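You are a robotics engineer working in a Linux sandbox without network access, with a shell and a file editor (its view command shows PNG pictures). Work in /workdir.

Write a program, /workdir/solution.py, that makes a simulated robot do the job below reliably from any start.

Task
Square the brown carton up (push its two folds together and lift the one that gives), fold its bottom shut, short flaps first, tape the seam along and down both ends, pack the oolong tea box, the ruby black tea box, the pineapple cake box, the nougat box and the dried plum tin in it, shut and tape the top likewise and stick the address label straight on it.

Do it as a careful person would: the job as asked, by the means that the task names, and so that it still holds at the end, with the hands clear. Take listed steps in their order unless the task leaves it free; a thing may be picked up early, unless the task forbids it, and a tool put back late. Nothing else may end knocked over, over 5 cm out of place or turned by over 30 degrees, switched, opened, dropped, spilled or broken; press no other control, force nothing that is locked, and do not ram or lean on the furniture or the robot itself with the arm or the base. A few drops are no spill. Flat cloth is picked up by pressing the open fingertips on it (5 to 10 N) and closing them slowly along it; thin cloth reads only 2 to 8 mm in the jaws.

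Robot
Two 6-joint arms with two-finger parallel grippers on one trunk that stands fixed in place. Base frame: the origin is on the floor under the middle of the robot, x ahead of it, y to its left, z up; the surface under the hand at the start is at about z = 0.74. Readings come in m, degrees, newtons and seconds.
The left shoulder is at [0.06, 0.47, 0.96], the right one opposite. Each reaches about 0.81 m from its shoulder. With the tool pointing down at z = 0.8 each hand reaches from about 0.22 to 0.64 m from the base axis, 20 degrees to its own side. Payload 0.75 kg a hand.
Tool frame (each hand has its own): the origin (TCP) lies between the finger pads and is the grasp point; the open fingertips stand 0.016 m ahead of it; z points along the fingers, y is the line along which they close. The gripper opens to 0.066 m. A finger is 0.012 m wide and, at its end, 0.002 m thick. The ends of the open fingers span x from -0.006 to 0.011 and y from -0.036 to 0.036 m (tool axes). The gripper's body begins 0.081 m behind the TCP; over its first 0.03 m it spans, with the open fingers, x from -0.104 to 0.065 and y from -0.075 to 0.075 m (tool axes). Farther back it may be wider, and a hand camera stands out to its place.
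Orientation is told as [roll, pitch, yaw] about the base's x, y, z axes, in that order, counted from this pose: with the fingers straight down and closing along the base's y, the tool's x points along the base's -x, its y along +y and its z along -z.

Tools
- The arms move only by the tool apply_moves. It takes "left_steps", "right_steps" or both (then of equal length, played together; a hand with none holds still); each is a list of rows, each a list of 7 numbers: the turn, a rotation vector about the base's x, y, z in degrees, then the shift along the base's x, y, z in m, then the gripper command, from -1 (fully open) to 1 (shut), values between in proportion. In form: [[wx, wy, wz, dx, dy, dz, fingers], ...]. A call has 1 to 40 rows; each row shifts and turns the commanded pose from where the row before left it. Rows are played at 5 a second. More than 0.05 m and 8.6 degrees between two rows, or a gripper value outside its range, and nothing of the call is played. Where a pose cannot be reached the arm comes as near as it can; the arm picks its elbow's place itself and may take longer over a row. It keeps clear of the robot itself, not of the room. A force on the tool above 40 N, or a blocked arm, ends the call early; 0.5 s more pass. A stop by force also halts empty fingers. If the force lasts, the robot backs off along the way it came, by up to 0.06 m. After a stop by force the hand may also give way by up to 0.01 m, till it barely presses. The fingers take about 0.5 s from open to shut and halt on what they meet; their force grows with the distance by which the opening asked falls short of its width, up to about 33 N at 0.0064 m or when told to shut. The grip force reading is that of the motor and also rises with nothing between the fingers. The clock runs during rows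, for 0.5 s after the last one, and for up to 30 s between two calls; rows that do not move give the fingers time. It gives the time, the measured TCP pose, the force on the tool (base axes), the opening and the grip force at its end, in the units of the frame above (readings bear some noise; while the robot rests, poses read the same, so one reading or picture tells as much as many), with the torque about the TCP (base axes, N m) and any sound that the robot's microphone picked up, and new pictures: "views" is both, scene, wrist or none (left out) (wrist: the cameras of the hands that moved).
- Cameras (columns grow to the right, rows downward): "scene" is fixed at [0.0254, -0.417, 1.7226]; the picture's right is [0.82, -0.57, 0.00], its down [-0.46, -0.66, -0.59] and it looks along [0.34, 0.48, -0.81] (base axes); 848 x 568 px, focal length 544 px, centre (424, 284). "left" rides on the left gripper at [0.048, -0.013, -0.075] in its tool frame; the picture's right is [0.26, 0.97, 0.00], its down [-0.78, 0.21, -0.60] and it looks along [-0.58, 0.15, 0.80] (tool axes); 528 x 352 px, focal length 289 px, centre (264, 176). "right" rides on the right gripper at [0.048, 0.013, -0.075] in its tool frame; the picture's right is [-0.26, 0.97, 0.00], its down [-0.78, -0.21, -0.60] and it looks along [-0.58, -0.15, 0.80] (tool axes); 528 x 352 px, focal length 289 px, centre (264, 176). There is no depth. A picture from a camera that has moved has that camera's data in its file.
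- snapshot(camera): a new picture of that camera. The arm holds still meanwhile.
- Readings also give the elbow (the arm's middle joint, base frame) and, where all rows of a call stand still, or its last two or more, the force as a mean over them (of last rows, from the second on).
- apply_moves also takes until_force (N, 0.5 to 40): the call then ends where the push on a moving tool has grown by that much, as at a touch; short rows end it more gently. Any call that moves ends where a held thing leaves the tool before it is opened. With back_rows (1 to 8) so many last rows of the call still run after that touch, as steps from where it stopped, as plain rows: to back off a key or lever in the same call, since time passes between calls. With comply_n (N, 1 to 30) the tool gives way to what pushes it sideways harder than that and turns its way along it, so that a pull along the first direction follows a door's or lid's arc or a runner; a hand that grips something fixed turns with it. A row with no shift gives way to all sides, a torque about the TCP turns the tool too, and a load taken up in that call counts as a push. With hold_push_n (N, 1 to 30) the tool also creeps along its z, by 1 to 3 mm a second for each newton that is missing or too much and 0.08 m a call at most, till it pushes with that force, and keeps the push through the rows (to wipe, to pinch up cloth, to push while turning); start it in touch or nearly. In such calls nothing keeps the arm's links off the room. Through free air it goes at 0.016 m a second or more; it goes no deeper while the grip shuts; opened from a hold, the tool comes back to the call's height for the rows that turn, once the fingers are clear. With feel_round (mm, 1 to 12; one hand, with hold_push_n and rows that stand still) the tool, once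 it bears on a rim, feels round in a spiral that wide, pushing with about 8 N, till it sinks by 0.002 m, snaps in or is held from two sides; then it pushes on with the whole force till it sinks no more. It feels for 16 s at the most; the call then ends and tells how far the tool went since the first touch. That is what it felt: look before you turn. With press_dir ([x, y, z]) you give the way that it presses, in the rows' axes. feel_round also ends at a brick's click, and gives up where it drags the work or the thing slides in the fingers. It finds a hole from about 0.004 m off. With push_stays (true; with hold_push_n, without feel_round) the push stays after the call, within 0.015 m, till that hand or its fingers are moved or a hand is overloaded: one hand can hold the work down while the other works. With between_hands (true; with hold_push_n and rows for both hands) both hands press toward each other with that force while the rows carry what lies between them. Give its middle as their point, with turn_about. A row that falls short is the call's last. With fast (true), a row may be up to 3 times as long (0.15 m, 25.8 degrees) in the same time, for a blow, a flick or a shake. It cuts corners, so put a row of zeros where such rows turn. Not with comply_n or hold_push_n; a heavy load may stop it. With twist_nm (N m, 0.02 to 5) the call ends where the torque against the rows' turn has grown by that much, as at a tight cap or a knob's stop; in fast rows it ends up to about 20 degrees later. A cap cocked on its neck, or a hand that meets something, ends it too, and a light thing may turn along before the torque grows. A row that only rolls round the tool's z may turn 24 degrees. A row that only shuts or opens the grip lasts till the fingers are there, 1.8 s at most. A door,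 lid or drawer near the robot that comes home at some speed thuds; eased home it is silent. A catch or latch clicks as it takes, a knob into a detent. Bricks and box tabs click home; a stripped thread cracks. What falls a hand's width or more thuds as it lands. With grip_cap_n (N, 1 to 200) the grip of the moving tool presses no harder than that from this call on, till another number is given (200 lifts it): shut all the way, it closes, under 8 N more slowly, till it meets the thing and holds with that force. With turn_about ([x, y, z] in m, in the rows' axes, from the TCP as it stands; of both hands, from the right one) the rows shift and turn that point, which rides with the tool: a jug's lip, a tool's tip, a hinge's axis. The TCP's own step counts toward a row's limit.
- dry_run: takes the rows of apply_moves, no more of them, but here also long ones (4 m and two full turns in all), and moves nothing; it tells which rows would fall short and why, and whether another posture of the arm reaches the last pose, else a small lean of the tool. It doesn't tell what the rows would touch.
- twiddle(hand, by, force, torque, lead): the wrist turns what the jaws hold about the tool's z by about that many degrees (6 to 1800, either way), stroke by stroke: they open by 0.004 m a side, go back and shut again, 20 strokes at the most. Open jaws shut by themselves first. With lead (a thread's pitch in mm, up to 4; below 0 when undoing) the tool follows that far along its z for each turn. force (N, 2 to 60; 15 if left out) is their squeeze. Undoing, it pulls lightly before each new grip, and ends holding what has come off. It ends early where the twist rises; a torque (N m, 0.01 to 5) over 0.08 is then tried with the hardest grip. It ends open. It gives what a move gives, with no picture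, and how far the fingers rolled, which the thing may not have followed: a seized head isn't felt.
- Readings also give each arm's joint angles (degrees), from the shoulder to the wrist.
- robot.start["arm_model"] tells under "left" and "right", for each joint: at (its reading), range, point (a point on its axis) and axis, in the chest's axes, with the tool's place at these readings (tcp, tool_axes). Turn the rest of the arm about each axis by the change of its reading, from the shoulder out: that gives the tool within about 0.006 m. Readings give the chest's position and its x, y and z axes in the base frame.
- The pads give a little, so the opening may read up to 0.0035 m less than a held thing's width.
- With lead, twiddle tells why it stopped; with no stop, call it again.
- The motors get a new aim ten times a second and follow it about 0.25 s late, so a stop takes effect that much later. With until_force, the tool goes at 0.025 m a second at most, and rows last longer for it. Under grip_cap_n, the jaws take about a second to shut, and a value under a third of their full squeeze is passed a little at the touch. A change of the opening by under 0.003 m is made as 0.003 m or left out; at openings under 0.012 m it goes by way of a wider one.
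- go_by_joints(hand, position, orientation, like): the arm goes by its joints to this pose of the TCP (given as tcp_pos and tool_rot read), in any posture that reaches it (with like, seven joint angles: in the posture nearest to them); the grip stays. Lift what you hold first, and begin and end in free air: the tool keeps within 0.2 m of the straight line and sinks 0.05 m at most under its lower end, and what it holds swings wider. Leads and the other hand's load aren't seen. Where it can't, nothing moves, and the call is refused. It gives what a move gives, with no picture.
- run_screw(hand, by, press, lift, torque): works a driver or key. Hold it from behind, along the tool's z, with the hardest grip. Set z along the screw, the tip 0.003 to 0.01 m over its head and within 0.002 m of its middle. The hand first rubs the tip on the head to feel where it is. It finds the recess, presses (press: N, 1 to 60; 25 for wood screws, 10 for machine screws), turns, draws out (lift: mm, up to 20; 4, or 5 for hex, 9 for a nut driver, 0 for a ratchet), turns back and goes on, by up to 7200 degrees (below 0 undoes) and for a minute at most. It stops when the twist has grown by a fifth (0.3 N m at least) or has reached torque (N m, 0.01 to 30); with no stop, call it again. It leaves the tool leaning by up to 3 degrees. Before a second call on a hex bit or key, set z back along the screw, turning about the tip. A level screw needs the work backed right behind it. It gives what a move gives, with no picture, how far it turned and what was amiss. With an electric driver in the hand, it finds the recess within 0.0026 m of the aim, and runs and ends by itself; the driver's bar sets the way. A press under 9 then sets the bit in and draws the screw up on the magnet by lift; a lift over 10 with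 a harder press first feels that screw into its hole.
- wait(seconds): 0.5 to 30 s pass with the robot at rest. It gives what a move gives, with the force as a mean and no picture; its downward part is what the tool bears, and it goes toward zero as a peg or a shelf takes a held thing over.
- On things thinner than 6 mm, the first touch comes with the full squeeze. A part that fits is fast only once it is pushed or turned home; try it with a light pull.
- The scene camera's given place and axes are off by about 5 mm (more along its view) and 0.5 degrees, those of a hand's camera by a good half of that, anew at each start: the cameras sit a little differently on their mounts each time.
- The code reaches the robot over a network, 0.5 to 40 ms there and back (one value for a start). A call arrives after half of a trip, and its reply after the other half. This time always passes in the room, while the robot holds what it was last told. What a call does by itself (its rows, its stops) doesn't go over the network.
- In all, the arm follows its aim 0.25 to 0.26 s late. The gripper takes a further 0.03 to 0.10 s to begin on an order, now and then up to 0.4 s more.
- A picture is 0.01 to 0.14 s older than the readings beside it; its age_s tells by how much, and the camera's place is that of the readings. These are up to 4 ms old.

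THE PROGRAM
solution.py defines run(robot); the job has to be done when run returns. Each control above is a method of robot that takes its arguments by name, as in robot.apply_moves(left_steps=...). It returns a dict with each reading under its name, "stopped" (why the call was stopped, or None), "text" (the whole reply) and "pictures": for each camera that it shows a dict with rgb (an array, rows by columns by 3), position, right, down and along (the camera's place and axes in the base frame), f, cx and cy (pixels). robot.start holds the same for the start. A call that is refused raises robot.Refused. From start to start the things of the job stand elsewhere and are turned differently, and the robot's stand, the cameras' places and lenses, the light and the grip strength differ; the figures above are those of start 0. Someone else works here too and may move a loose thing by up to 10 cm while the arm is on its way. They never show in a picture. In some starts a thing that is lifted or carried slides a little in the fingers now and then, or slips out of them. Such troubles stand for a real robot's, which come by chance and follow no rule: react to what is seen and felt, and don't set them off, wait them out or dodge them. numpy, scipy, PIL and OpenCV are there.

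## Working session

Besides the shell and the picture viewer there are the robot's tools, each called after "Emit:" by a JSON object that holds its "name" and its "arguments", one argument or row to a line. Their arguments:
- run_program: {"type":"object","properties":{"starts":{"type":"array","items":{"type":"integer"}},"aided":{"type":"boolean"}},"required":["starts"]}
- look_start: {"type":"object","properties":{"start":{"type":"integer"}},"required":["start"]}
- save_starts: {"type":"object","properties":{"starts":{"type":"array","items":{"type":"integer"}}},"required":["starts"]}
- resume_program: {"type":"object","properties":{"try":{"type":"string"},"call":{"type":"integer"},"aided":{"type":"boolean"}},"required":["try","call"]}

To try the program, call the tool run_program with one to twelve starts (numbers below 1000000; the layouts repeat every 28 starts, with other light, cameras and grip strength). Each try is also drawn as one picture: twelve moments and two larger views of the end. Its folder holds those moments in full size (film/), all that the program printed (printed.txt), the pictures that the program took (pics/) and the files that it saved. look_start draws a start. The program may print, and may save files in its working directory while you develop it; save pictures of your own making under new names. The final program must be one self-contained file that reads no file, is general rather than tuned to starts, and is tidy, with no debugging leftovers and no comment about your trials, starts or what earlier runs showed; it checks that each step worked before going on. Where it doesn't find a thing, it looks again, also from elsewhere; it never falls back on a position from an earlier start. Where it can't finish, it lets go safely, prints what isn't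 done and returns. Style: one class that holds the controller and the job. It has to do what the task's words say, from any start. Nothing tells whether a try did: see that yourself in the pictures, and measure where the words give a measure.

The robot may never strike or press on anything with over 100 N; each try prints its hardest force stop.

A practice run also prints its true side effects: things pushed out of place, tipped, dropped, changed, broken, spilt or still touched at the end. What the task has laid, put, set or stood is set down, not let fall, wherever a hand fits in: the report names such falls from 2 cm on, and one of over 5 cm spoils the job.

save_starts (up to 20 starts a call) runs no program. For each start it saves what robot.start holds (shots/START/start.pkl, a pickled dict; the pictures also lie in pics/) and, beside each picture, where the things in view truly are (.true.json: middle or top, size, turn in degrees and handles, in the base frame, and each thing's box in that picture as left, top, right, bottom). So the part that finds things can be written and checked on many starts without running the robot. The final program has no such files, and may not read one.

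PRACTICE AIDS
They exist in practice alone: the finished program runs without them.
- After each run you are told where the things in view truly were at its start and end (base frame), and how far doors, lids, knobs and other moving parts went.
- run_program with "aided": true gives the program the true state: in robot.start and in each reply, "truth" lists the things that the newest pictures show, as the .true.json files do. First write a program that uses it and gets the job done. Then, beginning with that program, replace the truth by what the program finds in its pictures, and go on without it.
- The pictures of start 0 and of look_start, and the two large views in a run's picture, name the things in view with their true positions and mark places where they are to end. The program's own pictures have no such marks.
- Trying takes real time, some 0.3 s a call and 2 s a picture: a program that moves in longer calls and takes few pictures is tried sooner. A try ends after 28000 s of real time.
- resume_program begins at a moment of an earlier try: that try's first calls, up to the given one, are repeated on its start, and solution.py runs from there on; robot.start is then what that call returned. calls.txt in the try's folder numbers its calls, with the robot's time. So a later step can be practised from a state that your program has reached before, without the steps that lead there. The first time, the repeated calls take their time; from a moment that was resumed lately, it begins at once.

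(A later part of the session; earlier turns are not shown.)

```bash
cd /workdir; cat src/f_pack.py src/g_work.py
```

```text
    # ------------------------------------------------------------------ the job: packing

    @staticmethod
    def clamping(hand, middle, angle, gap):
        """The pose with one fingertip at an end of the carton, which is turned by the angle about its long axis."""
        side = SIDE[hand]
        T = turn(Z, 42 * side) @ tip((0, 0, 0), -side * Y, Z)
        return middle @ turn(Y, 46 + 0.91 * angle) @ shift(y=side * (END + gap)) @ pose(0.012 * T[:3, 1] * np.sign(T[1, 1] * side)) @ T

    def quarter_turn(self, before, after, place):
        """Turns the carton between two fingertips, which are so high above the table before and after."""
        step = difference(self.box, place)
        stops = [(self.box @ shift(z=TABLE + before), 0, gap) for gap in (0.02, -0.01)]
        stops += [(advanced(self.box, step * angle / 90) @ shift(z=TABLE + 0.155), angle, -0.01) for angle in range(0, 91, 10)]
        stops += [(place @ shift(z=TABLE + after - 0.002), 90, gap) for gap in (-0.01, 0.02)]
        paths = {hand: [self.clamping(hand, *stop) for stop in stops] for hand in HANDS}
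        if self.opening["left"] == self.opening["right"] == 0.02:
            self.move(**{hand: [self.clamping(hand, self.box @ shift(z=TABLE + 0.11), angle, 0.025) for angle in range(90, -1, -15)]
                         for hand in HANDS})
        else:
            self.opening.update(left=0.02, right=0.02)
            self.travel(**{hand: [self.clamping(hand, stops[2][0] @ shift(z=0.035), 0, 0.04), *paths[hand]] for hand in HANDS})
        self.move(**{hand: paths[hand][0] for hand in HANDS})
        self.settle(*HANDS)
        self.move(**{hand: paths[hand][1] for hand in HANDS}, speed=0.03)
        self.move(**{hand: paths[hand][2:-1] for hand in HANDS}, speed=0.06, spin=25)
        self.move(**{hand: paths[hand][-1] for hand in HANDS}, speed=0.05)
        self.box = place

    def turn_over(self):
        place = self.packing_place()
        self.quarter_turn(0.108, 0.0785, self.box)
        self.quarter_turn(0.0785, 0.0705, place)
        self.move(**{hand: self.clamping(hand, place @ shift(z=TABLE + 0.23), 90, 0.04) for hand in HANDS})
        self.legs = self.bent = self.tacked = False
        self.flaps = np.zeros(4)
        self.see_carton(loose=20)

    def spread_flaps(self):
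        """Bends the top flaps outward, out of the hand's way."""
        sweep = [(0.03, 0.12), (0.03, 0.058), (-0.02, 0.05), (-0.045, 0.025), (-0.052, -0.012), (-0.055, 0.04), (-0.055, 0.12)]
        for across, half, opening, pitch in ((Y, HALF_LENGTH, OPEN, 62), (X, HALF_WIDTH, 0, 45)):
            paths = {hand: [self.box @ tip(SIDE[hand] * (half - inward) * across + (self.top() + height) * Z,
                                           bearing(-90 * SIDE[hand], pitch), -Z) for inward, height in sweep] for hand in HANDS}
            self.opening.update(left=opening, right=opening)
            self.travel(**paths)
            self.move(**{hand: paths[hand][1:5] for hand in HANDS}, speed=0.06, dwell=8)
            self.move(**{hand: paths[hand][5:] for hand in HANDS})
        self.move(**{hand: shift(y=0.15 * SIDE[hand]) @ self.aim(hand) for hand in HANDS})
        self.flaps = np.full(4, -55.0)
        self.see_carton(loose=20)

    def packing_place(self):
        return placed(max(0.362, self.edge + 0.085), np.clip(0.3 * self.lane + 0.013, self.lane - 0.07, self.lane + 0.065), 0)

    def see_goods(self, name, looks, guess, spread, least=0.1, sure=0.45):
        """The pose of the thing's foot, and its size as it stands. It is looked for upright first,
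        and in further views while its edges agree less than `sure`."""
        colour, (length, width, height), _ = GOODS[name]
        found = []
        for more, views in enumerate(looks):
            views = [dict(view, pose=inverse(guess) @ view["pose"]) for view in views]
            for size in [(length, width, height), (length, height, width), (width, height, length)][:3 if more else 1]:
                place, tint, edges = match(views, colour, size, spread)
                if tint > least and edges > 0.45 and tint + edges > 0.58 + least:
                    found.append((edges, guess @ placed(*place[:2], wrap(place[2], 180) * (size[0] != size[1]), place[3]), size))
                    if edges > sure:
                        return found[-1][1:]
        if not found:
            raise Trouble(f"the {name} is not to be seen")
        return max(found, key=lambda sighting: sighting[0])[1:]

    def pick(self, name, foot, size):
        """Lifts the thing by its long sides, and notes the hand's pose in the thing's frame."""
        y = GOODS[name][2][1]
        leans = (min(17, 7 + 340 * abs(y)), *((12, 7) if y > 0.02 else (22, 27)))
        self.held = held = easiest("left", [shift(z=size[2] - 0.006) @ turn(Y, -lean) @ DOWN for lean in leans], lambda T: [
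            self.setting(name, *stop) @ T for stop in ((0, 0.14), (0.8, 0.046), (1, 0))], ample=4 if y > 0 else 12)

        def path(foot):
            return [foot @ held @ shift(z=-0.13), foot @ held, shift(z=CARRY) @ foot @ held, self.setting(name, 0, CARRY) @ held]

        def go_over(foot):
            yaws = (0, -35, 35, -70, 70) if size[0] == size[1] else (0, 180)
            foot = easiest("left", [foot @ turn(Z, yaw) for yaw in yaws], path)
            self.travel(left=path(foot))
            return foot

        def see(looks, guess):
            foot = self.see_goods(name, looks, guess, (0.11, 0.11, 90))[0]
            if np.abs(difference(guess, foot) / (20, 20, 20, 0.03, 0.03, 0.03)).max() < 1:
                return foot
            self.move(left=guess @ held @ shift(z=-0.13))
            return go_over(foot)

        self.opening["left"] = OPEN
        foot = self.approach(go_over(foot), lambda T: dict(left=T @ held @ shift(0.035, 0, -0.065)), see)
        foot[2, 3] = (foot[2, 3] + BOARD) / 2
        self.move(left=foot @ held @ shift(z=-0.04))
        self.settle("left")
        self.descend("left", foot @ held, 0.01)
        self.jaws(left=0, grip_cap_n=12)
        if abs(self.width("left") - size[1]) > 0.007:
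            raise Trouble(f"the fingers missed the {name}")
        self.load["left"], self.origin["left"] = name, foot @ held
        self.move(left=shift(z=CARRY) @ foot @ held)

    def setting(self, name, part, height, aside=0.0):
        """The thing's pose on this part of the way from the carton's middle to its place, tilted so that the hand clears the walls."""
        _, size, (x, y) = GOODS[name]
        along = np.interp(part, (0.4, 0.8), (np.clip(y, -0.035, 0.052), y + aside)) + max(0, height - 0.14)
        tilt = turn_about((-size[1] / 2 * np.sign(x), 0, 0), Y, np.interp(height, (0.02, 0.12), (-17 * np.sign(x), -17 * (x > 0))))
        return self.box @ shift(part * x, along, BOARD + height) @ tilt @ turn(Z, 90 - 100 * height if y > 0.02 else -90)

    def set_down(self, name):
        self.move(left=self.setting(name, 0, CARRY) @ self.held, spin=35)
        self.move(left=self.setting(name, 0, 0.14) @ self.held)
        self.settle("left")
        view, held = self.view("right"), self.held
        self.see_carton(itertools.chain([[view, self.view("scene")]], self.watching_carton()), 4)
        with contextlib.suppress(Trouble):
            foot = self.see_goods(name, [[view]], self.where("left") @ inverse(held), (0.015, 0.015, 6), 0)[0]
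            held = inverse(foot) @ self.where("left")
        self.move(left=self.setting(name, 0, 0.14) @ held)
        self.move(left=self.setting(name, 0.4, 0.07) @ held, speed=0.08)
        for aside in (0, 0.008, -0.008):
            self.move(left=[self.setting(name, *stop, aside) @ held for stop in ((0.8, 0.046), (1, 0.022))], speed=0.06)
            if self.lag("left")[2] < 0.009:
                self.move(left=self.setting(name, 1, 0.004, aside) @ held, speed=0.05)
            if self.lag("left")[2] < 0.009:
                break
        kept = self.width("left") > 0.025
        self.jaws(left=self.width("left") + 0.009)
        self.load["left"] = None
        self.move(left=[self.setting(name, *stop) @ held for stop in ((1, 0.022), (0.4, 0.07), (0, 0.14), (0, CARRY))], speed=0.08)
        if not kept:
            raise Trouble(f"the {name} has slipped out")

    def watching_carton(self):
        return self.looks(apply(self.box, (self.top() - 0.02) * Z), ["right"])

    def find_goods(self, name):
        """Looks for the thing on its board, and else round the carton."""
        for around in (self.stock, vec(*self.box[:2, 3], BOARD)):
            with contextlib.suppress(Trouble):
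                return self.see_goods(name, self.looks(around, ["left"]), pose(around), (0.22, 0.22, 90), sure=0.58)
        raise Doubt(f"the {name} is not to be seen")

    def pack(self, name):
        self.see_carton(self.watching_carton(), 4)
        if not self.load["left"]:
            foot, size = self.find_goods(name)
            if np.all(np.abs((inverse(self.box) @ foot)[:2, 3]) < (HALF_WIDTH, HALF_LENGTH)):
                return
            self.pick(name, foot, size)
        self.set_down(name)

    # ------------------------------------------------------------------ the job: labelling

    def see_label(self, looks, guess, spread=(0.04, 0.04, 10)):
        return placed(*self.locate("label", looks, ["white"], lambda p: label(placed(*p)),
                                   (*guess[:2, 3], yaw_of(guess), guess[2, 3]), (*spread, 0.003), within=0.004, least=0.38))

    @staticmethod
    def peeling(sheet, slant, stops, pitch=18):
        """The right hand's poses that pinch the label's near end, each so far back, up and ahead."""
        return [sheet @ tool((ahead - 0.048, 0.018, height), bearing(-40, pitch), -bearing(50, 0)) @ turn(Y, slant) @ shift(z=-0.011 - back)
                for back, height, ahead in stops]

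    def taking(self, sheet, slant, pitch):
        return self.peeling(sheet, slant, ((0.032, 0.08, 0), (0.032, 0, 0), (0, 0, 0), (0, 0.06, 0), (0, 0.13, 0)), pitch)

    def laying(self, sheet, slant):
        return self.peeling(sheet, slant, ((0, 0.12, 0.012), (0, 0.07, 0.012), (0, 0.04, 0.008), (0, 0.025, 0.003), (0, 0.012, 0),
                                           (0, 0.005, 0), (0.015, 0.008, 0), (0.04, 0.012, 0), (0.06, 0.1, 0)))

    def label_places(self):
        return [self.box @ placed(x, 0, 92, self.top()) for x in (-0.024, -0.012, 0)]

    def take_label(self):
        """Pinches the label's end that juts out over the feeder, at a slant that suits the whole way to the carton."""
        def way(slant):
            return self.taking(sheet, slant, pitch) + self.laying(self.label_places()[-1], slant)

        def clear_of_gun(slant):
            handle = apply(self.gun_home, np.linspace((-0.29, 0.032, 0), (0, 0.032, 0), 30))
            rail = np.concatenate([apply(T, block((-0.022, 0, 0.022), (-0.075, 0.075), (-0.075, -0.1))) for T in way(slant)[1:3]])
            return np.linalg.norm(handle[:, None] - rail, axis=2).min() > 0.026

        def looks():
            for views in self.looks(self.feeder[:3, 3], ["right"], 0.33):
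                from_above[:] = [view for view in views if view["camera"] == "right"]
                yield views

        from_above = []
        sheet = self.see_label(looks(), self.feeder, (0.08, 0.08, 25))
        for pitch in (18, 26, 34):
            self.slant = easiest("right", [*filter(clear_of_gun, (0, -8, 8, -16, 16, -24, 24, -32, 32))] or [-32], way)
            if clear_of_gun(self.slant) and best_posture("right", way(self.slant))[1] > 3:
                break
        self.opening["right"] = 0.03
        self.travel(right=way(self.slant))
        self.feeder = self.approach(sheet, lambda T: dict(right=self.taking(T, self.slant, pitch)[1]),
                                    lambda near, T: self.see_label([from_above + near[0]], T))
        path = self.taking(self.feeder, self.slant, pitch)
        self.move(right=path[2], speed=0.03)
        self.settle("right")
        self.jaws(right=0, grip_cap_n=200)
        self.move(right=shift(z=0.035) @ path[2], speed=0.03)
        if self.width("right") > 0.0018 and self.lag("right")[2] < -0.008:
            self.move(right=path[2], speed=0.03)
            self.jaws(right=0.03)
            raise Trouble("the fingers caught the label's feeder")
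        self.load["right"], self.origin["right"] = "label", path[2]
        self.move(right=path[3], speed=0.03)
        self.move(right=path[4])

    def label_is_on_feeder(self):
        with contextlib.suppress(Trouble):
            return abs(self.see_label([[self.view("scene")]], self.feeder)[1, 3] - self.feeder[1, 3]) < 0.05
        return False

    def stick_label(self):
        """Lays the label on the carton from its drooping end on. The left hand holds that end while the right one slips off."""
        def pressing(x, height):
            return sheet @ tip((x, 0, height), bearing(180, 55), -Z)

        self.see_carton(self.looks(apply(self.box, self.top() * Z), ["left"]), 4)
        sheet = easiest("right", self.label_places(), lambda T: self.laying(T, self.slant), self.plan["right"])
        self.opening["left"], path = 0, self.laying(sheet, self.slant)
        self.travel(left=[pressing(0.1, 0.1), pressing(0.035, 0)])
        self.move(right=path[0])
        self.refresh("right")
        if self.label_is_on_feeder():
            self.load["right"] = None
            raise Trouble("the fingers missed the label")
        self.move(right=path[1], speed=0.05)
        self.settle("right")
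        self.move(right=path[2:6], speed=0.03)
        self.move(left=[pressing(0.035, 0.04), pressing(0.035, -0.005)], speed=0.04, dwell=3)
        self.jaws(right=0.012)
        self.load["right"], self.label_place = None, sheet
        self.move(right=path[6:8], speed=0.02)
        self.move(pressing(0.04, 0.04), path[8])

    def rub_label(self):
        """Presses the label flat and strokes it down with trailing fingers, while the left hand holds the carton."""
        def at(x, height):
            return self.label_place @ tip((x, 0, height), bearing(0, 50), -Z)

        stroke = [at(0.047, 0.025), at(0.047, -0.005), at(-0.056, -0.005), at(-0.056, 0.025)]
        self.opening.update(left=OPEN, right=0.028)
        self.travel([self.behind(-0.012, 0.05), self.behind(-0.02, 0)], [at(-0.056, 0.1), *stroke])
        self.move(left=self.behind(-0.02, -0.009), speed=0.04)
        for x in (0.028, 0.004, -0.028):
            self.move(right=[at(x, 0.025), self.pressing("right", at(x, 0.005), -19 * Z)], speed=0.05, dwell=2)
            self.move(right=at(x, 0.025))
        for self.opening["right"] in (0.056, 0.028, 0):
            self.move(right=stroke, speed=0.06)
        self.move(self.behind(0, 0.07), at(-0.056, 0.1))

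    def label(self):
        if self.label_place is None:
            if not self.load["right"]:
                self.take_label()
            self.stick_label()
        self.rub_label()
        views = next(self.looks(self.label_place[:3, 3]))
        self.see_carton(itertools.chain([views], self.looks(self.label_place[:3, 3])), 4)
        found = inverse(self.box) @ self.see_label(itertools.chain([views], self.looks(self.label_place[:3, 3])), self.label_place)
        if abs(yaw_of(found) - 90) > 8 or abs(found[0, 3]) > HALF_WIDTH - 0.034:
            raise Doubt("the label sits askew")

    # ------------------------------------------------------------------ the job as a whole

    def steps(self):
        return {"getting ready": self.get_ready, "opening the carton out": self.open_out, "standing it up": self.stand_up,
                "squaring it up": self.square_up, "closing its bottom": self.close, "turning it over": self.turn_over,
                "spreading its top flaps": self.spread_flaps,
                **{f"packing the {name}": functools.partial(self.pack, name) for name in GOODS},
                "closing its top": self.close, "labelling it": self.label}

    def attempt(self, step, hands=HANDS):
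        """Does the step. After a trouble it withdraws these hands and begins the step again."""
        for last in (False, False, False, True):
            try:
                return step()
            except Trouble as trouble:
                if last:
                    raise
                print("trying again:", trouble)
                self.withdraw(hands)

    def let_go(self):
        """Puts down what the hands still carry, and takes them away."""
        self.withdraw()
        for hand in HANDS:
            with contextlib.suppress(Trouble):
                if self.load[hand] == "tape gun":
                    self.free_right_hand()
                elif self.load[hand]:
                    self.move(**{hand: [shift(z=CARRY) @ self.origin[hand], self.origin[hand]]}, speed=0.08)
                    self.load[hand] = None
        self.withdraw()

    def work(self):
        steps, undone = self.steps(), []
        for number, (name, step) in enumerate(steps.items()):
            try:
                self.attempt(step)
            except Trouble as trouble:
                undone.append(f"{name} ({trouble})")
                self.let_go()
                if not isinstance(trouble, Doubt):
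                    undone += list(steps)[number + 1:]
                    break
        print("Not done: " + "; ".join(undone) if undone else "The job is done.")


def run(robot):
    Job(robot).work()
```

```bash
cd /workdir; cat dev/seg.py; cat dev/rolls.py; grep -E "FAILED|^#|   taped" runs/108_start175/out.txt | cut -c1-220
```

```text
"""seg.py run from-regex count [occurrence] : compact log"""
import sys,re,glob
d=sorted(glob.glob(f'/workdir/runs/{sys.argv[1]}*'),key=len)[0];L=open(d+'/out.txt').read().split('\n')
hits=[i for i,l in enumerate(L) if re.search(sys.argv[2],l)];i=hits[int(sys.argv[4]) if len(sys.argv)>4 else 0];out=[];prev=''
for l in L[i:]:
    if l.startswith('       '):
        if prev.startswith('[') and out: out[-1]+=' '+re.sub(r' in\(.*','',l.strip())
    elif 'in hand' not in l: out.append(re.sub(r' r\([^)]*\)','',l.strip()))
    prev=l
    if len(out)>int(sys.argv[3]): break
print('\n'.join(o[:190] for o in out))
"""rolls.py run : roller places per roll stop"""
import sys,re,glob
for d in sorted(glob.glob(f'/workdir/runs/{sys.argv[1]}*')):
    L=open(d+'/out.txt').read().split('\n');o='';snd=''
    for i,l in enumerate(L):
        if 'heard' in l: snd+=''.join(w[0] for w in re.findall('rip|snap',l))
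        if 'in hand' in l:
            m=re.search(r'b=(\S+) p=(\S+) in\((.*)\)',L[i+1]);f=[x for x in L[i-6:i] if 'maroon' in x]
            o+=f"\n  est{l.split('hand ')[1]} {re.search(r'n3 (.*) sd',f[-1]).group(1) if f else ''} true({m.group(3)}) b{m.group(1)} p{m.group(2)}\n   " if m else ''
        if re.match(r'\[\d+\] \d+s (roll|hover)',l):
            m=re.search(r'GUN \((\S+),(\S+),(\S+)\)',L[i+1])
            if m: o+=f"{m.group(1)}@{m.group(2)},{int(m.group(3))-918}{snd} "
            snd=''
        if '   taped' in l or 'FAILED' in l: o+='\n '+l[:70]
    print(d[14:],o)
   taped ....... ..##############........... .......
# trying again: the right hand cannot reach
#   line [1742, 1448, 1397, 1244, 869, 1238, 664]
# trying again: the right hand cannot reach
#   line [1742, 1254, 1296, 1281, 1376, 1314, 664]
# trying again: the right hand cannot reach
#   line [1742, 1254, 1296, 1281, 1376, 1314, 664]
# trying again: the right hand cannot reach
#   line [1742, 1254, 1296, 1281, 1376, 1314, 664]
# trying again: the right hand cannot reach
#   line [1742, 1443, 1742, 1254, 1296, 1281, 1376, 1314, 664]
# trying again: the right hand cannot reach
#   line [1742, 1254, 1296, 1281, 1376, 1314, 664]
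# trying again: the right hand cannot reach
#   line [1742, 1254, 1296, 1281, 1376, 1314, 664]
# trying again: the right hand cannot reach
#   line [1742, 1254, 1296, 1281, 1376, 1314, 664]
# trying again: the right hand cannot reach
#   line [1742, 1443, 1742, 1254, 1296, 1281, 1376, 1314, 664]
# trying again: the right hand cannot reach
#   line [1742, 1254, 1296, 1281, 1376, 1314, 664]
# trying again: the right hand cannot reach
#   line [1742, 1254, 1296, 1281, 1376, 1314, 664]
# trying again: the right hand cannot reach
#   line [1742, 1254, 1296, 1281, 1376, 1314, 664]
FAILED closed Trouble('the right hand cannot reach') line [1742, 1443, 1742, 1254, 1296, 1281, 1376, 1314, 664]
```

```bash
cd /workdir; cat src/d_square.py; cat dev/run.py
```

```text
    # ------------------------------------------------------------------ the job: finding the things

    def get_ready(self):
        views = self.survey()
        self.calibrate(views)
        middle = vec(0.45, 0.05, TABLE)

        def again(target):
            return itertools.chain([views], self.looks(target))

        flat = carton(FLAT, [0] * 4, True)
        x, y, yaw = self.locate("carton", again(middle), ["card"], lambda p: moved(lying(*p, FLAT), flat),
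                                (0.47, 0.1, 0), (0.12, 0.2, 25))
        self.edge = self.locate("table's edge", again(middle), ["table"],
                                lambda p: [block((p[0], 0.7), (y - 0.5, y + 0.4), (TABLE,))], [x - 0.2], [0.07], least=0.1)[0]
        self.gun_home = self.see_gun(again(vec(x, y - 0.37, TABLE)), placed(x + 0.15, y - 0.42, 0), 0.1)
        self.lane, self.stock, self.feeder = y - HALF_WIDTH, vec(x - 0.01, y + 0.26, BOARD), placed(x - 0.02, y - 0.54, 0, 0.815)
        self.box, self.skew, self.lean = placed(x, y, yaw), FLAT, {}

    def see_lying_carton(self, looks=None, guess=None):
        guess = self.box if guess is None else guess
        x, y, yaw, self.skew = self.locate(
            "carton", looks or self.looks(apply(guess, (0, -0.06, TABLE + 0.03))), ["card"],
            lambda p: moved(lying(*p), carton(p[3], [0] * 4, True)),
            (*guess[:2, 3], yaw_of(guess), self.skew), (0.05, 0.05, 10, 2 if self.skew < 5 else 15),
            least=0.5 if self.skew < 5 else 0.42)
        self.box = placed(x, y, yaw)
        return self.box

    def see_carton(self, looks=None, loose=12, skew=90):
        """Updates the standing carton's place, skew and upper flaps."""
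        x, y = self.box[:2, 3]
        found = self.locate("carton", looks or self.looks(vec(x, y, self.top() - 0.02)), ["card"],
                            lambda p: moved(placed(*p[:3], TABLE), carton(p[3], p[4:], self.legs)),
                            (x, y, yaw_of(self.box), skew, *self.flaps), (0.025, 0.025, 8, loose / 2 if self.legs else 1, *[loose] * 4),
                            least=0.3 if min(self.flaps) < -20 else 0.45)
        self.box, self.skew, self.flaps = placed(*found[:3]), found[3], found[4:]

    def see_gun(self, looks, guess, spread=0.05):
        def rest(x, y, yaw, error=0.0):
            return placed(x, y, yaw, TABLE + 0.029 + error) @ pose(-GRIP)

        found = self.locate("tape gun", looks, ["scarlet"], lambda p: gun(rest(*p), roll=False),
                            (*apply(guess, GRIP)[:2], yaw_of(guess), 0), (spread, spread, 20, 0.004), least=0.5)
        self.height_errors.append(found[3])
        return rest(*found[:3])

    def top(self):
        """The height of the shut flaps' outer face."""
        return TABLE + WALL + (LEG + 0.002 if self.legs else 0.004)

    # ------------------------------------------------------------------ the job: squaring up

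    def drag(self, place):
        """Presses two fingertips on the flat carton and drags it to place."""
        def path(pitch):
            return [box @ tip((0, -HALF_WIDTH, TABLE + 2 * CARD + height), bearing(-90, pitch), -Z, -Z)
                    for box, height in ((self.box, 0.08), (self.box, 0), (place, 0), (place, 0.08))]

        above, on, there, off = path(easiest("left", (55, 45, 36, 28), path))
        self.opening["left"] = OPEN
        self.travel(left=[above, on, there])
        self.move(left=shift(z=0.015) @ on)
        floor = shift(z=self.touch_down(dict(left=on))["left"])
        self.move(left=[self.pressing("left", floor @ T, -9 * Z) for T in (on, there)], speed=0.05)
        self.move(left=off)
        self.box = place

    def shove(self, way):
        """Pushes the opened carton this far away from the robot, by the edge of its back flap."""
        edge = vec(-WALL / 2 - FLAP, -HALF_WIDTH * cos(self.skew), TABLE + 2 * HALF_WIDTH * sin(self.skew) - 0.012)
        path = [shift(x, 0, z) @ self.box @ tip(edge, -Z, -X, X) for x, z in ((-0.02, 0.08), (-0.02, 0), (way, 0), (way - 0.02, 0.08))]
        self.opening["left"] = OPEN
        self.travel(left=path)
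        self.move(left=path[1:], speed=0.05)
        self.box = shift(x=way) @ self.box

    def fetch_carton(self):
        """Brings the lying carton back if it has got too near the robot or, while it is flat, too far aside or askew."""
        home = placed(self.edge + 0.21, self.lane + HALF_WIDTH, 0)
        for _ in range(2):
            near, astray = self.box[0, 3] < 0.4, abs(self.box[1, 3] - home[1, 3]) > 0.06 or abs(yaw_of(self.box)) > 15
            if self.skew < 24 and (near or astray):
                self.drag(home)
            elif near:
                self.shove(0.425 - self.box[0, 3])
            else:
                return
            self.see_lying_carton()

    def open_out(self):
        """Pushes the flat carton's folds together and lifts the right one until the walls stand."""
        low, floor = vec(-0.02, HALF_LENGTH, TABLE + CARD), dict.fromkeys(HANDS, 0.0)

        def finger(hand, point, lean):
            return self.box @ pose(point + floor[hand] * Z) @ turn(Y, -15) @ tip((0, 0, 0), bearing(-90 * SIDE[hand], 90 - lean), -X)

        def diagonal(angle):
            return vec(0, -2 * HALF_LENGTH - 2 * HALF_WIDTH * cos(angle), 2 * HALF_WIDTH * sin(angle))

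        def pushing(angle, force, aside=0.0):
            push = self.box[:3, :3] @ unit(diagonal(angle)) * force
            fold = low + (0, -np.interp(angle, (56, 66, 80), (0.006, 0.085, 0.1)), 0)
            rise, lean = np.interp(angle, (48, 56, 90), (-0.001, 0.008, 0.018)), np.interp(angle, (48, 98), (22, 52))
            left = finger("left", fold + (0, 0.002 + aside, rise), 5 if aside else lean)
            right = finger("right", fold + diagonal(angle) - (0, 0.004 + aside, 0.005 + 0.005 * sin(angle)), 10)
            return dict(left=self.pressing("left", left, push * (1, 1, 0) - 0.15 * force * Z * (angle < 30)),
                        right=self.pressing("right", right, -push))

        def span():
            return np.linalg.norm(apply(self.where("left"), 0.016 * Z) - apply(self.where("right"), 0.016 * Z))

        def beside(height):
            return dict(left=finger("left", low + (0, 0.011, height - 0.002), 10),
                        right=finger("right", low + (0, diagonal(FLAT)[1] - 0.019, height - 0.002), 5))

        self.see_lying_carton()
        if self.skew > 24:
            return
        self.fetch_carton()
        self.opening.update(left=0, right=0)
        self.travel(**{hand: [T, beside(0)[hand]] for hand, T in beside(0.12).items()})
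        self.approach(self.box, lambda _: beside(0.033), self.see_lying_carton)
        floor.update(self.touch_down(beside(0)))
        angle = start = FLAT if self.skew < 6 else self.skew
        force = 0
        with contextlib.suppress(Trouble):
            for force in (2, 11):
                self.move(**pushing(start, force), speed=0.04)
            force *= 32 / np.clip(max(np.linalg.norm(self.reading[hand + "_force"]) for hand in HANDS), 18.5, 22)
            self.move(**pushing(start, force), speed=0.03)
            extra = span() - np.linalg.norm(diagonal(start))
            for angle in (a for a in (14, 26, 38, 48, 56, 66, 78, 88, 98) if a > start):
                for _ in range(3):
                    self.move(**pushing(angle, force), speed=0.05)
                    excess = span() - extra - np.linalg.norm(diagonal(angle))
                    force = np.clip(force + 300 * excess, 5, 25 if angle < 50 else 18)
                    if excess < 0.005:
                        break
                if excess > 0.015:
                    break
        for back, part in ((88, 0.9), (78, 0.8), (66, 0.6), (56, 0.4), (48, 0.2), (38, 0)):
            if back < angle:
                self.move(**pushing(back, force * part), speed=0.07)
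        self.move(**{hand: [T, shift(z=0.14) @ T] for hand, T in pushing(np.clip(angle - 20, start, 28), 0, 0.012).items()}, speed=0.08)
        self.box, self.skew = self.box @ shift(y=-0.02), max(start, 0.43 * angle)
        self.see_lying_carton()
        if self.skew < 24:
            raise Trouble("the carton did not give")

    @staticmethod
    def pinching(hand, box, skew, lean):
        """The pose that pinches a long upper flap of the carton, whose foot has this pose."""
        along = np.interp(lean, (28, 57), (0.058, 0.035)) - HALF_WIDTH * cos(skew)
        point = SIDE[hand] * vec(HALF_WIDTH * sin(skew) + CARD / 2, along, 0)
        return box @ tool(point + (LEG + WALL + FLAP - 0.024) * Z, bearing(-90 * SIDE[hand], 90 - lean), SIDE[hand] * Y)

    def stand_up(self):
        """Takes the opened carton by its back bottom flap and stands it on its top flaps."""
        if self.legs:
            return self.see_carton(skew=self.skew + 7)
        if self.lean:
            self.see_lying_carton()
        self.fetch_carton()
        skew, depth = self.skew, HALF_WIDTH * sin(self.skew) + CARD
        start = lying(*self.box[:2, 3], yaw_of(self.box), skew) @ shift(x=-depth)
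        goal = placed(self.edge + 0.13, np.clip(0.02, self.lane - 0.06, self.lane + 0.02), 0, TABLE) @ shift(x=-depth)
        step = difference(start @ turn(Y, 90), shift(x=-0.03) @ goal)
        upright = turn_about(apply(goal, (2 * depth, 0, LEG + WALL)), Y, 12)

        def tipped(angle, lift, lean):
            part = max(0, angle - 20) / 70
            foot = shift(z=lift) @ advanced(start @ turn(Y, 90), step * part) @ turn(Y, angle - 90) @ shift(x=depth)
            return self.pinching("left", foot, skew, lean)

        def path(lean):
            stops = ((0, 0.032, 0.13, 35), (0, 0.032, 0.018, 35), (0, 0, 0.004, 33), (14, 0, 0, 24))
            entering = [pose(tipped(angle, 0, lean)[:3, 3] + out * start[:3, 2] + up * Z, tipped(pitch, 0, lean)[:3, :3])
                        for angle, out, up, pitch in stops]
            standing = self.pinching("left", goal @ shift(depth, 0, 0.001), skew, lean)
            return [*entering, *(tipped(angle, 0.016 + angle / 9000, lean) for angle in range(24, 80, 11)),
                    *(shift(x, 0, z) @ upright @ standing for x, z in ((-0.03, 0.02), (-0.015, 0.005))), standing]

        self.lean["left"] = easiest("left", (28, 33, 38, 44, 52), path)
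        way = path(self.lean["left"])
        self.opening["left"] = OPEN
        self.park("right")
        self.travel(left=way)
        self.move(left=shift(z=0.03) @ way[1])
        self.settle("left")
        self.move(left=way[1:4], speed=0.06)
        self.jaws(left=0)
        if not 0.0008 < self.width("left") < 0.012:
            raise Trouble("the fingers missed the carton's flap")
        self.move(left=way[4:], speed=0.08, spin=22)
        self.box, self.legs, self.flaps = placed(*goal[:2, 3], 0) @ shift(x=depth), True, np.zeros(4)
        self.see_carton(self.looks(apply(self.box, (self.top() - 0.02) * Z), ["right"]), skew=skew + 7)

    def overbend(self, to, place):
        """Shears the standing carton past square, so that it springs back to square, and sets it at place."""
        def pins(hand, lean):
            skews = [*np.linspace(self.skew, to, 10), *np.linspace(to, 90, 5)[1:]]
            poses = [self.pinching(hand, shift(z=TABLE + 0.002) @ box, skew, lean)
                     for box, skew in [*zip(itertools.repeat(self.box), skews), (place, 90)]]
            return [shift(0, 0.06 * SIDE[hand], 0.075) @ poses[0], *poses, shift(z=0.08) @ poses[-1]]

        def through(part, **options):
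            self.move(**{hand: pins(hand, self.lean[hand])[part] for hand in HANDS}, **options)

        free = [hand for hand in HANDS if self.opening[hand] > 0]
        for hand in free:
            self.lean[hand], self.opening[hand] = easiest(hand, (40, 46, 34, 52), lambda lean: pins(hand, lean)), 0.05
        self.travel(**{hand: pins(hand, self.lean[hand]) for hand in free})
        through(slice(1, 2), speed=0.08)
        self.jaws(left=0, right=0)
        if not all(0.0008 < self.width(hand) < 0.012 for hand in HANDS):
            raise Trouble("the fingers missed the carton's flaps")
        through(slice(2, 11), speed=0.07, dwell=10)
        through(slice(11, 16), speed=0.07)
        self.settle(*HANDS, within=0.004)
        self.jaws(left=0.025, right=0.025)
        through(slice(16, 17), speed=0.1)
        self.box = place
        self.see_carton(loose=20)

    def square_up(self):
        """Overbends the carton, by as much as it sprang back before, until it stays square."""
        spring = 55
        for within in (3.5, 4.5, 6, 7):
            to = 90 + spring * np.sign(90 - self.skew)
            self.overbend(to, self.folding_place())
            if abs(self.skew - 90) < within:
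                return
            spring = min(abs(to - self.skew), 74)
        raise Trouble("the carton does not stay square")

    def folding_place(self):
        return placed(max(0.385, self.edge + 0.1), np.clip(0.04, self.lane - 0.07, self.lane + 0.08), 0)

"""dev harness around the final-style Job"""
import sys,os,pickle,time,glob,traceback
sys.path.insert(0,'/workdir/dev')
import built
from dev import *
built.print=lambda *a:log('#',*a)
_fit=built.fit;_match=built.match
class Rig(Dev):
    def __init__(s,robot,state=None):
        super().__init__(robot,state);s.quiet=False;built.fit=s.fit;built.match=s.match;s.nf=0
    def fit(s,views,colours,shape,guess,spread,*a,**k):
        t=time.time();p,q,sd=_fit(views,colours,shape,guess,spread,*a,**k);s.nf+=1
        U=np.where(np.array(spread)<.3,1000,1)*np.ones(len(p));U[4:]=np.where(np.array(spread)[4:]<.09,1000,1)
        log(f'   fit{s.nf} {colours[0]} n{len(views)} {I(p*U)} q{q:.2f} sd{I(sd*U)}')
        pickle.dump(dict(views=views if len(views)<15 else views[-9:],colours=colours,parts=shape(p),start=shape(np.array(guess,float)),p=p,guess=guess,spread=spread,truth=s.truth,by=sys._getframe(2).f_code.co_name),open(f'fit{s.nf:03d}.pkl','wb'))
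        if s.truth: s.tell()
        return p,q,sd
    def locate(s,name,looks,colours,shape,guess,spread,*a,**k):
        if FAKE:
            next(iter(looks));return np.array(s.robot.answer(s,name,guess),float)
        return super().locate(name,looks,colours,shape,guess,spread,*a,**k)
    def see_goods(s,name,looks,guess,spread,*a,**k):
        if FAKE:
            next(iter(looks))
            if spread[0]<.2: return guess.copy(),GOODS[name][1]
            p=s.robot.answer(s,name,guess);return placed(*p[:2],p[2]*('tin' not in name),BOARD),GOODS[name][1]
        s.frame=guess;T,size=super().see_goods(name,looks,guess,spread,*a,**k)
        log('     ->',I(apply(T,(0,0,size[2]/2))*1000),round(yaw_of(T)),'guess',I(apply(guess,(0,0,size[2]/2))*1000));return T,size
    def match(s,views,colour,size,spread):
        p,c,q=_match(views,colour,size,spread);s.nf+=1
        log(f'   fit{s.nf} {colour} n{len(views)} {I(vec(*size)*1000)} {I(p*(1000,1000,1,1000))} c{c:.2f} q{q:.2f}');l,w,h=size
        pickle.dump(dict(views=views,colours=[colour],parts=moved(placed(*p),[drum(0,0,l/2,(0,h)) if l==w else block((-l/2,l/2),(-w/2,w/2),(0,h))]),p=p,truth=s.truth,frame=s.frame),open(f'fit{s.nf:03d}.pkl','wb'))
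        if s.truth: s.tell()
        return p,c,q
    def view(s,camera):
        if FAKE: return dict(camera=camera)
        return super().view(camera)
    def see_gun_in_hand(s):
        super().see_gun_in_hand()
        if not FAKE and s.truth: s.gin=s.in_hand();log('   in hand',I(s.gin[:3,3]*1000));s.armed=1;s.B=s.box;s.see()
    def taped(s,views):
        if FAKE:
            s.nt=getattr(s,'nt',0)+1
            return np.array(((1,0,0),(1,1,0),(1,1,1))[min(s.nt-1,2) if 'TP' in os.environ else 2])[:,None]
        r=super().taped(views);log('   taped',*[''.join('.#'[int(x)] for x in a) for a in r]);s.nt=getattr(s,'nt',0)+1
        pickle.dump(dict(views=views,box=s.box,legs=s.legs),open(f'taped{s.nt}.pkl','wb'));return r
    def gaping(s,view):
        if FAKE: return False
        r=super().gaping(view);log('   gaping',r);return r
    def put_gun_back(s):
        s.armed=0;super().put_gun_back()
    def tell(s):
        c=s.call;s.call=lambda *a,**k:None
        try: s.see()
        finally: del s.call
    def move(s,*a,**k):
        fr=sys._getframe(1)
        try: super().move(*a,**k)
        finally:
            if s.verbose and not FAKE and fr.f_code.co_name!='travel':
                s.st(f'{fr.f_code.co_name}',[h for h in HANDS if k.get(h) is not None])
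                if s.verbose>1: s.B=getattr(s,'box',None);s.see(pic=s.verbose>2)
    def swing(s,h,q):
        if FAKE: s.robot.notes.append(f'swing {h[0]} {sys._getframe(2).f_code.co_name}')
        elif s.verbose: log('  swing',h,I(q))
        super().swing(h,q)
NAMES='ready opened stood square closed turned spread oolong ruby pineapple nougat dried closed2 labelled'.split()
def _fold(s):
    if s.__dict__.pop('skipfold',0): return
    Job.fold(s);s.skipfold=1;s.save('folded' if s.legs else 'folded2');del s.skipfold
Rig.fold=_fold
def _withdraw(s,hands=HANDS):
    e=sys.exc_info()[1]
    if e: log('#   line',[x.lineno for x in traceback.extract_tb(e.__traceback__) if 'built' in x.filename])
    if not FAKE: s.see(pic=True)
    Job.withdraw(s,hands)
Rig.withdraw=_withdraw
def drive(robot,verbose=1,until=None,hook=None):
    """resumes after the last saved step"""
    b=None;done=-1
    if robot.start['time_s']>1:
        f=find(robot);b=Rig(robot,f);name=f.split('/st_')[1];done=NAMES.index({'folded':'square','folded2':'dried'}.get(name,name))
    b=b or Rig(robot)
    if hook: hook(b)
    for k,(n,f) in enumerate(zip(NAMES,b.steps().values())):
        if k<=done: continue
        b.verbose=verbose.get(n,1) if isinstance(verbose,dict) else verbose
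        try: b.attempt(f)
        except Exception as e:
            log('FAILED',n,repr(e)[:300],'line',[x.lineno for x in traceback.extract_tb(e.__traceback__) if 'built' in x.filename]);b.see(pic=True)
            if not isinstance(e,Doubt): return b
            b.let_go()
        if b.truth and not FAKE: b.see()
        b.save(n)
        if n==until: break
    return b
```

```bash
cd /workdir; python3 dev/seg.py 108_start175 "SAVED folded" 110 | tail -85 | cut -c1-170
```

```text
[200] 312s tape_right_end l:(379,144,881) e(1,-1,1) F(-3,3,2) w66 carton(312,10,866,-87,90) GUN (1,-147,877) phi=31 bank=-1 skew=4 | b=-32 p=-6.7
[202] 314s roll r:(389,-316,1033) e(-2,-2,2) F(-1,0,-1) w23 GUN (-1,-128,880) phi=30 bank=-1 skew=3 | b=-32 p=-6.2
[204] !! heard: rip
[204] 315s roll r:(388,-305,1031) e(2,-10,-2) F(4,-10,-4) w24 carton(311,12,866,-88,90) GUN (0,-123,873) phi=32 bank=5 skew=-2 | b=-34 p=-8.5
[206] 316s tape_right_end carton(307,12,866,-88,90) GUN (0,-123,872) phi=32 bank=5 skew=-2 | b=-34 p=-8.5
[208] 318s roll r:(382,-303,1053) e(3,-7,-2) F(2,-7,-8) w24 carton(306,12,877,-88,90) GUN (0,-122,893) phi=32 bank=6 skew=-3 | b=-34 p=-8.8
[210] 319s roll r:(378,-303,1031) e(1,-6,-1) F(1,-8,0) w26 carton(303,12,866,-88,90) GUN (-1,-124,868) phi=33 bank=5 skew=-3 | b=-34 p=-9.8
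[212] 321s roll r:(379,-303,1007) e(2,-7,0) F(1,-7,0) w26 GUN (-1,-125,844) phi=33 bank=5 skew=-3 | b=-34 p=-10.1
[214] 325s roll r:(378,-209,1098) e(7,-10,8) F(-2,-11,-2) w26 GUN (5,-132,864) phi=62 bank=5 skew=-6 | b=-34 p=-9.6
[216] !! heard: snap
[216] 328s roll r:(377,-284,1062) e(1,-1,-2) F(2,1,-3) w23 carton(302,9,866,-88,90) GUN (-3,-134,868) phi=44 bank=2 skew=-2 | b=-33 p=-7.1
[218] 331s tape_right_end GUN (21,-200,971) phi=46 bank=2 skew=-1 | b=-33 p=-7.2
[220] 332s looks r:(401,-340,1173) e(-1,-3,0) F(-3,1,-7) w23 GUN (21,-200,972) phi=46 bank=2 skew=-2 | b=-33 p=-7.1
fit25 maroon n3 (-34,-6,-18,-1,-6) q0.61 sd(0,0,0,0,1)
fit26 maroon n3 (-34,-6,-18,-1,-6) q0.61 sd(0,0,0,0,1)
[227] 335s push_box GUN (1,-334,973) phi=47 bank=2 skew=2 | b=-33 p=-7.4
[229] 339s push_box l:(387,19,880) e(0,0,0) F(-4,3,1) w66 carton(310,-110,866,-92,90) GUN (14,-209,974) phi=47 bank=3 skew=-3 | b=-33 p=-7.0
[231] 341s push_box l:(388,54,989) e(2,-1,-1) F(0,0,-3) w66 GUN (14,-209,974) phi=47 bank=3 skew=-3 | b=-33 p=-6.9
fit27 card n2 (385,-114,-2,92,84,88,88,90) q0.75 sd(0,1,0,1,2,3,2,6)
fit28 card n2 (385,-114,-2,92,84,88,88,90) q0.76 sd(0,1,0,1,2,3,2,6)
[238] 351s strip l:(322,-51,938) e(1,-3,20) F(-1,0,14) w0 GUN (14,-210,975) phi=47 bank=3 skew=-3 | b=-33 p=-7.3
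[240] 356s hover r:(382,-17,1124) e(-3,-1,6) F(-3,-6,-8) w23 GUN (0,155,879) phi=70 bank=1 skew=-0 | b=-33 p=-7.5
[243] !! heard: rip
[243] 359s roll r:(380,-14,1124) e(-5,7,1) F(-3,-4,-10) w23 GUN (6,128,871) phi=77 bank=3 skew=-1 | b=-31 p=5.1
[245] !! heard: rip
[245] 362s roll r:(388,-45,1146) e(-4,9,-6) F(5,14,0) w23 GUN (12,129,898) phi=69 bank=2 skew=0 | b=-31 p=5.6
[247] 365s roll r:(388,-84,1145) e(-1,7,-6) F(4,10,-1) w23 GUN (14,128,909) phi=60 bank=2 skew=0 | b=-31 p=5.2
[249] !! heard: rip
[249] 368s roll r:(382,-131,1125) e(-2,9,-2) F(4,12,-3) w23 carton(305,-111,866,-95,90) GUN (9,129,912) phi=49 bank=2 skew=-2 | b=-31 p=5.7
[251] 371s roll r:(380,-169,1115) e(0,7,1) F(5,11,-2) w23 carton(293,-123,866,-103,90) GUN (6,129,911) phi=46 bank=2 skew=-9 | b=-31 p=5.7
[253] 373s roll r:(375,-213,1113) e(1,7,4) F(5,10,-2) w23 carton(273,-137,866,-115,90) GUN (2,131,915) phi=45 bank=2 skew=-21 | b=-31 p=5.6
[255] 374s roll r:(374,-257,1111) e(2,6,8) F(7,8,1) w23 carton(250,-129,866,-131,90) GUN (16,133,920) phi=46 bank=4 skew=-36 | b=-29 p=5.6
[257] 376s roll r:(371,-300,1108) e(3,4,9) F(7,7,2) w23 carton(248,-127,866,-132,90) GUN (75,129,928) phi=40 bank=12 skew=-30 | b=-20 p=6.4
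[259] !! heard: snap
[259] 380s strip r:(366,-475,1170) e(0,-2,-2) F(-3,2,-8) w23 GUN (226,-28,963) phi=48 bank=12 skew=-24 | b=-15 p=-7.3
[261] 381s strip l:(319,-49,978) e(-2,-2,-2) F(0,0,-3) w0 GUN (228,-29,962) phi=49 bank=12 skew=-25 | b=-15 p=-7.7
fit29 card n2 (383,-65,-6,89,84,88,87,90) q0.05 sd(2,2,2,2,5,6,5,6)
fit30 card n2 (353,-171,3,91,86,88,88,90) q0.09 sd(1,3,1,2,4,5,6,6)
fit31 card n2 (383,-65,-6,88,80,88,87,90) q0.06 sd(2,2,2,2,8,15,7,15)
fit32 card n2 (304,-179,-42,92,79,87,83,84) q0.82 sd(0,1,0,1,3,2,3,2)
taped ....... ..##############........... .......
[268] 388s looks r:(367,-476,1172) e(1,-3,0) F(0,2,-5) w23 GUN (229,-27,965) phi=48 bank=12 skew=-24 | b=-15 p=-6.9
# trying again: the right hand cannot reach
#   line [1742, 1448, 1397, 1244, 869, 1238, 664]
[271] 389s withdraw l:(314,23,1035) e(0,0,-1) F(0,-1,-3) w66 GUN (229,-27,965) phi=48 bank=12 skew=-24 | b=-15 p=-6.9
swing left (-60,10,81,0,60,15)
[274] 391s withdraw r:(365,-476,1190) e(-1,-3,-2) F(-3,2,-8) w23 GUN (227,-29,982) phi=49 bank=12 skew=-24 | b=-15 p=-7.1
swing right (-32,-28,106,54,85,-13)
fit33 card n2 (304,-178,-42,92,79,88,83,84) q0.74 sd(1,1,0,1,2,2,2,3)
fit34 card n2 (304,-178,-42,92,79,88,83,84) q0.74 sd(1,1,0,1,2,2,2,3)
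[280] 394s looks r:(356,-471,1202) e(1,-5,-4) F(2,-1,-4) w23 GUN (226,-30,994) phi=48 bank=14 skew=-24 | b=-15 p=-7.2
[281] 394s hover r:(356,-471,1202) e(1,-5,-4) F(2,-1,-4) w23
# trying again: the right hand cannot reach
#   line [1742, 1254, 1296, 1281, 1376, 1314, 664]
[285] 397s withdraw r:(356,-471,1220) e(0,-4,-6) F(-1,2,-7) w23
swing right (-32,-30,101,54,87,-10)
[287] 398s looks r:(345,-464,1232) e(2,-5,-6) F(0,-2,-6) w23
[288] 398s hover r:(345,-464,1232) e(2,-5,-6) F(0,-2,-6) w23
# trying again: the right hand cannot reach
#   line [1742, 1254, 1296, 1281, 1376, 1314, 664]
[292] 400s withdraw r:(344,-463,1253) e(0,-4,-5) F(-3,1,-8) w23
swing right (-32,-31,96,54,90,-7)
[294] 401s looks r:(332,-456,1263) e(2,-6,-7) F(1,0,-7) w23
[295] 401s hover r:(332,-456,1263) e(2,-6,-7) F(1,0,-7) w23
# trying again: the right hand cannot reach
#   line [1742, 1254, 1296, 1281, 1376, 1314, 664]
[299] 403s withdraw r:(333,-454,1285) e(3,-4,-5) F(-2,1,-8) w23
swing right (-32,-33,91,54,92,-4)
[301] 404s looks r:(318,-446,1296) e(3,-5,-4) F(2,-1,-5) w23
[302] 404s hover r:(318,-446,1296) e(3,-5,-4) F(2,-1,-5) w23
# trying again: the right hand cannot reach
#   line [1742, 1443, 1742, 1254, 1296, 1281, 1376, 1314, 664]
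[305] 406s withdraw l:(210,62,1200) e(-3,-2,0) F(-3,6,-6) w66
swing left (-69,8,49,0,103,15)
[308] 408s withdraw r:(317,-444,1318) e(1,-3,-3) F(-2,2,-9) w22
swing right (-32,-34,85,54,94,-1)
fit35 card n2 (304,-178,-42,91,79,87,84,83) q0.67 sd(1,1,0,1,3,2,3,2)
fit36 card n2 (304,-178,-42,91,79,87,84,83) q0.67 sd(1,1,0,1,3,2,3,2)
[314] 411s looks r:(301,-434,1328) e(2,-3,-2) F(1,-2,-6) w22
[315] 411s hover r:(301,-434,1328) e(2,-3,-2) F(1,-2,-6) w22
# trying again: the right hand cannot reach
#   line [1742, 1254, 1296, 1281, 1376, 1314, 664]
[319] 414s withdraw r:(300,-433,1348) e(1,-2,-3) F(-2,2,-9) w22
swing right (-32,-34,78,54,96,2)
[321] 414s looks r:(284,-423,1356) e(2,-3,-3) F(0,-2,-6) w22
```

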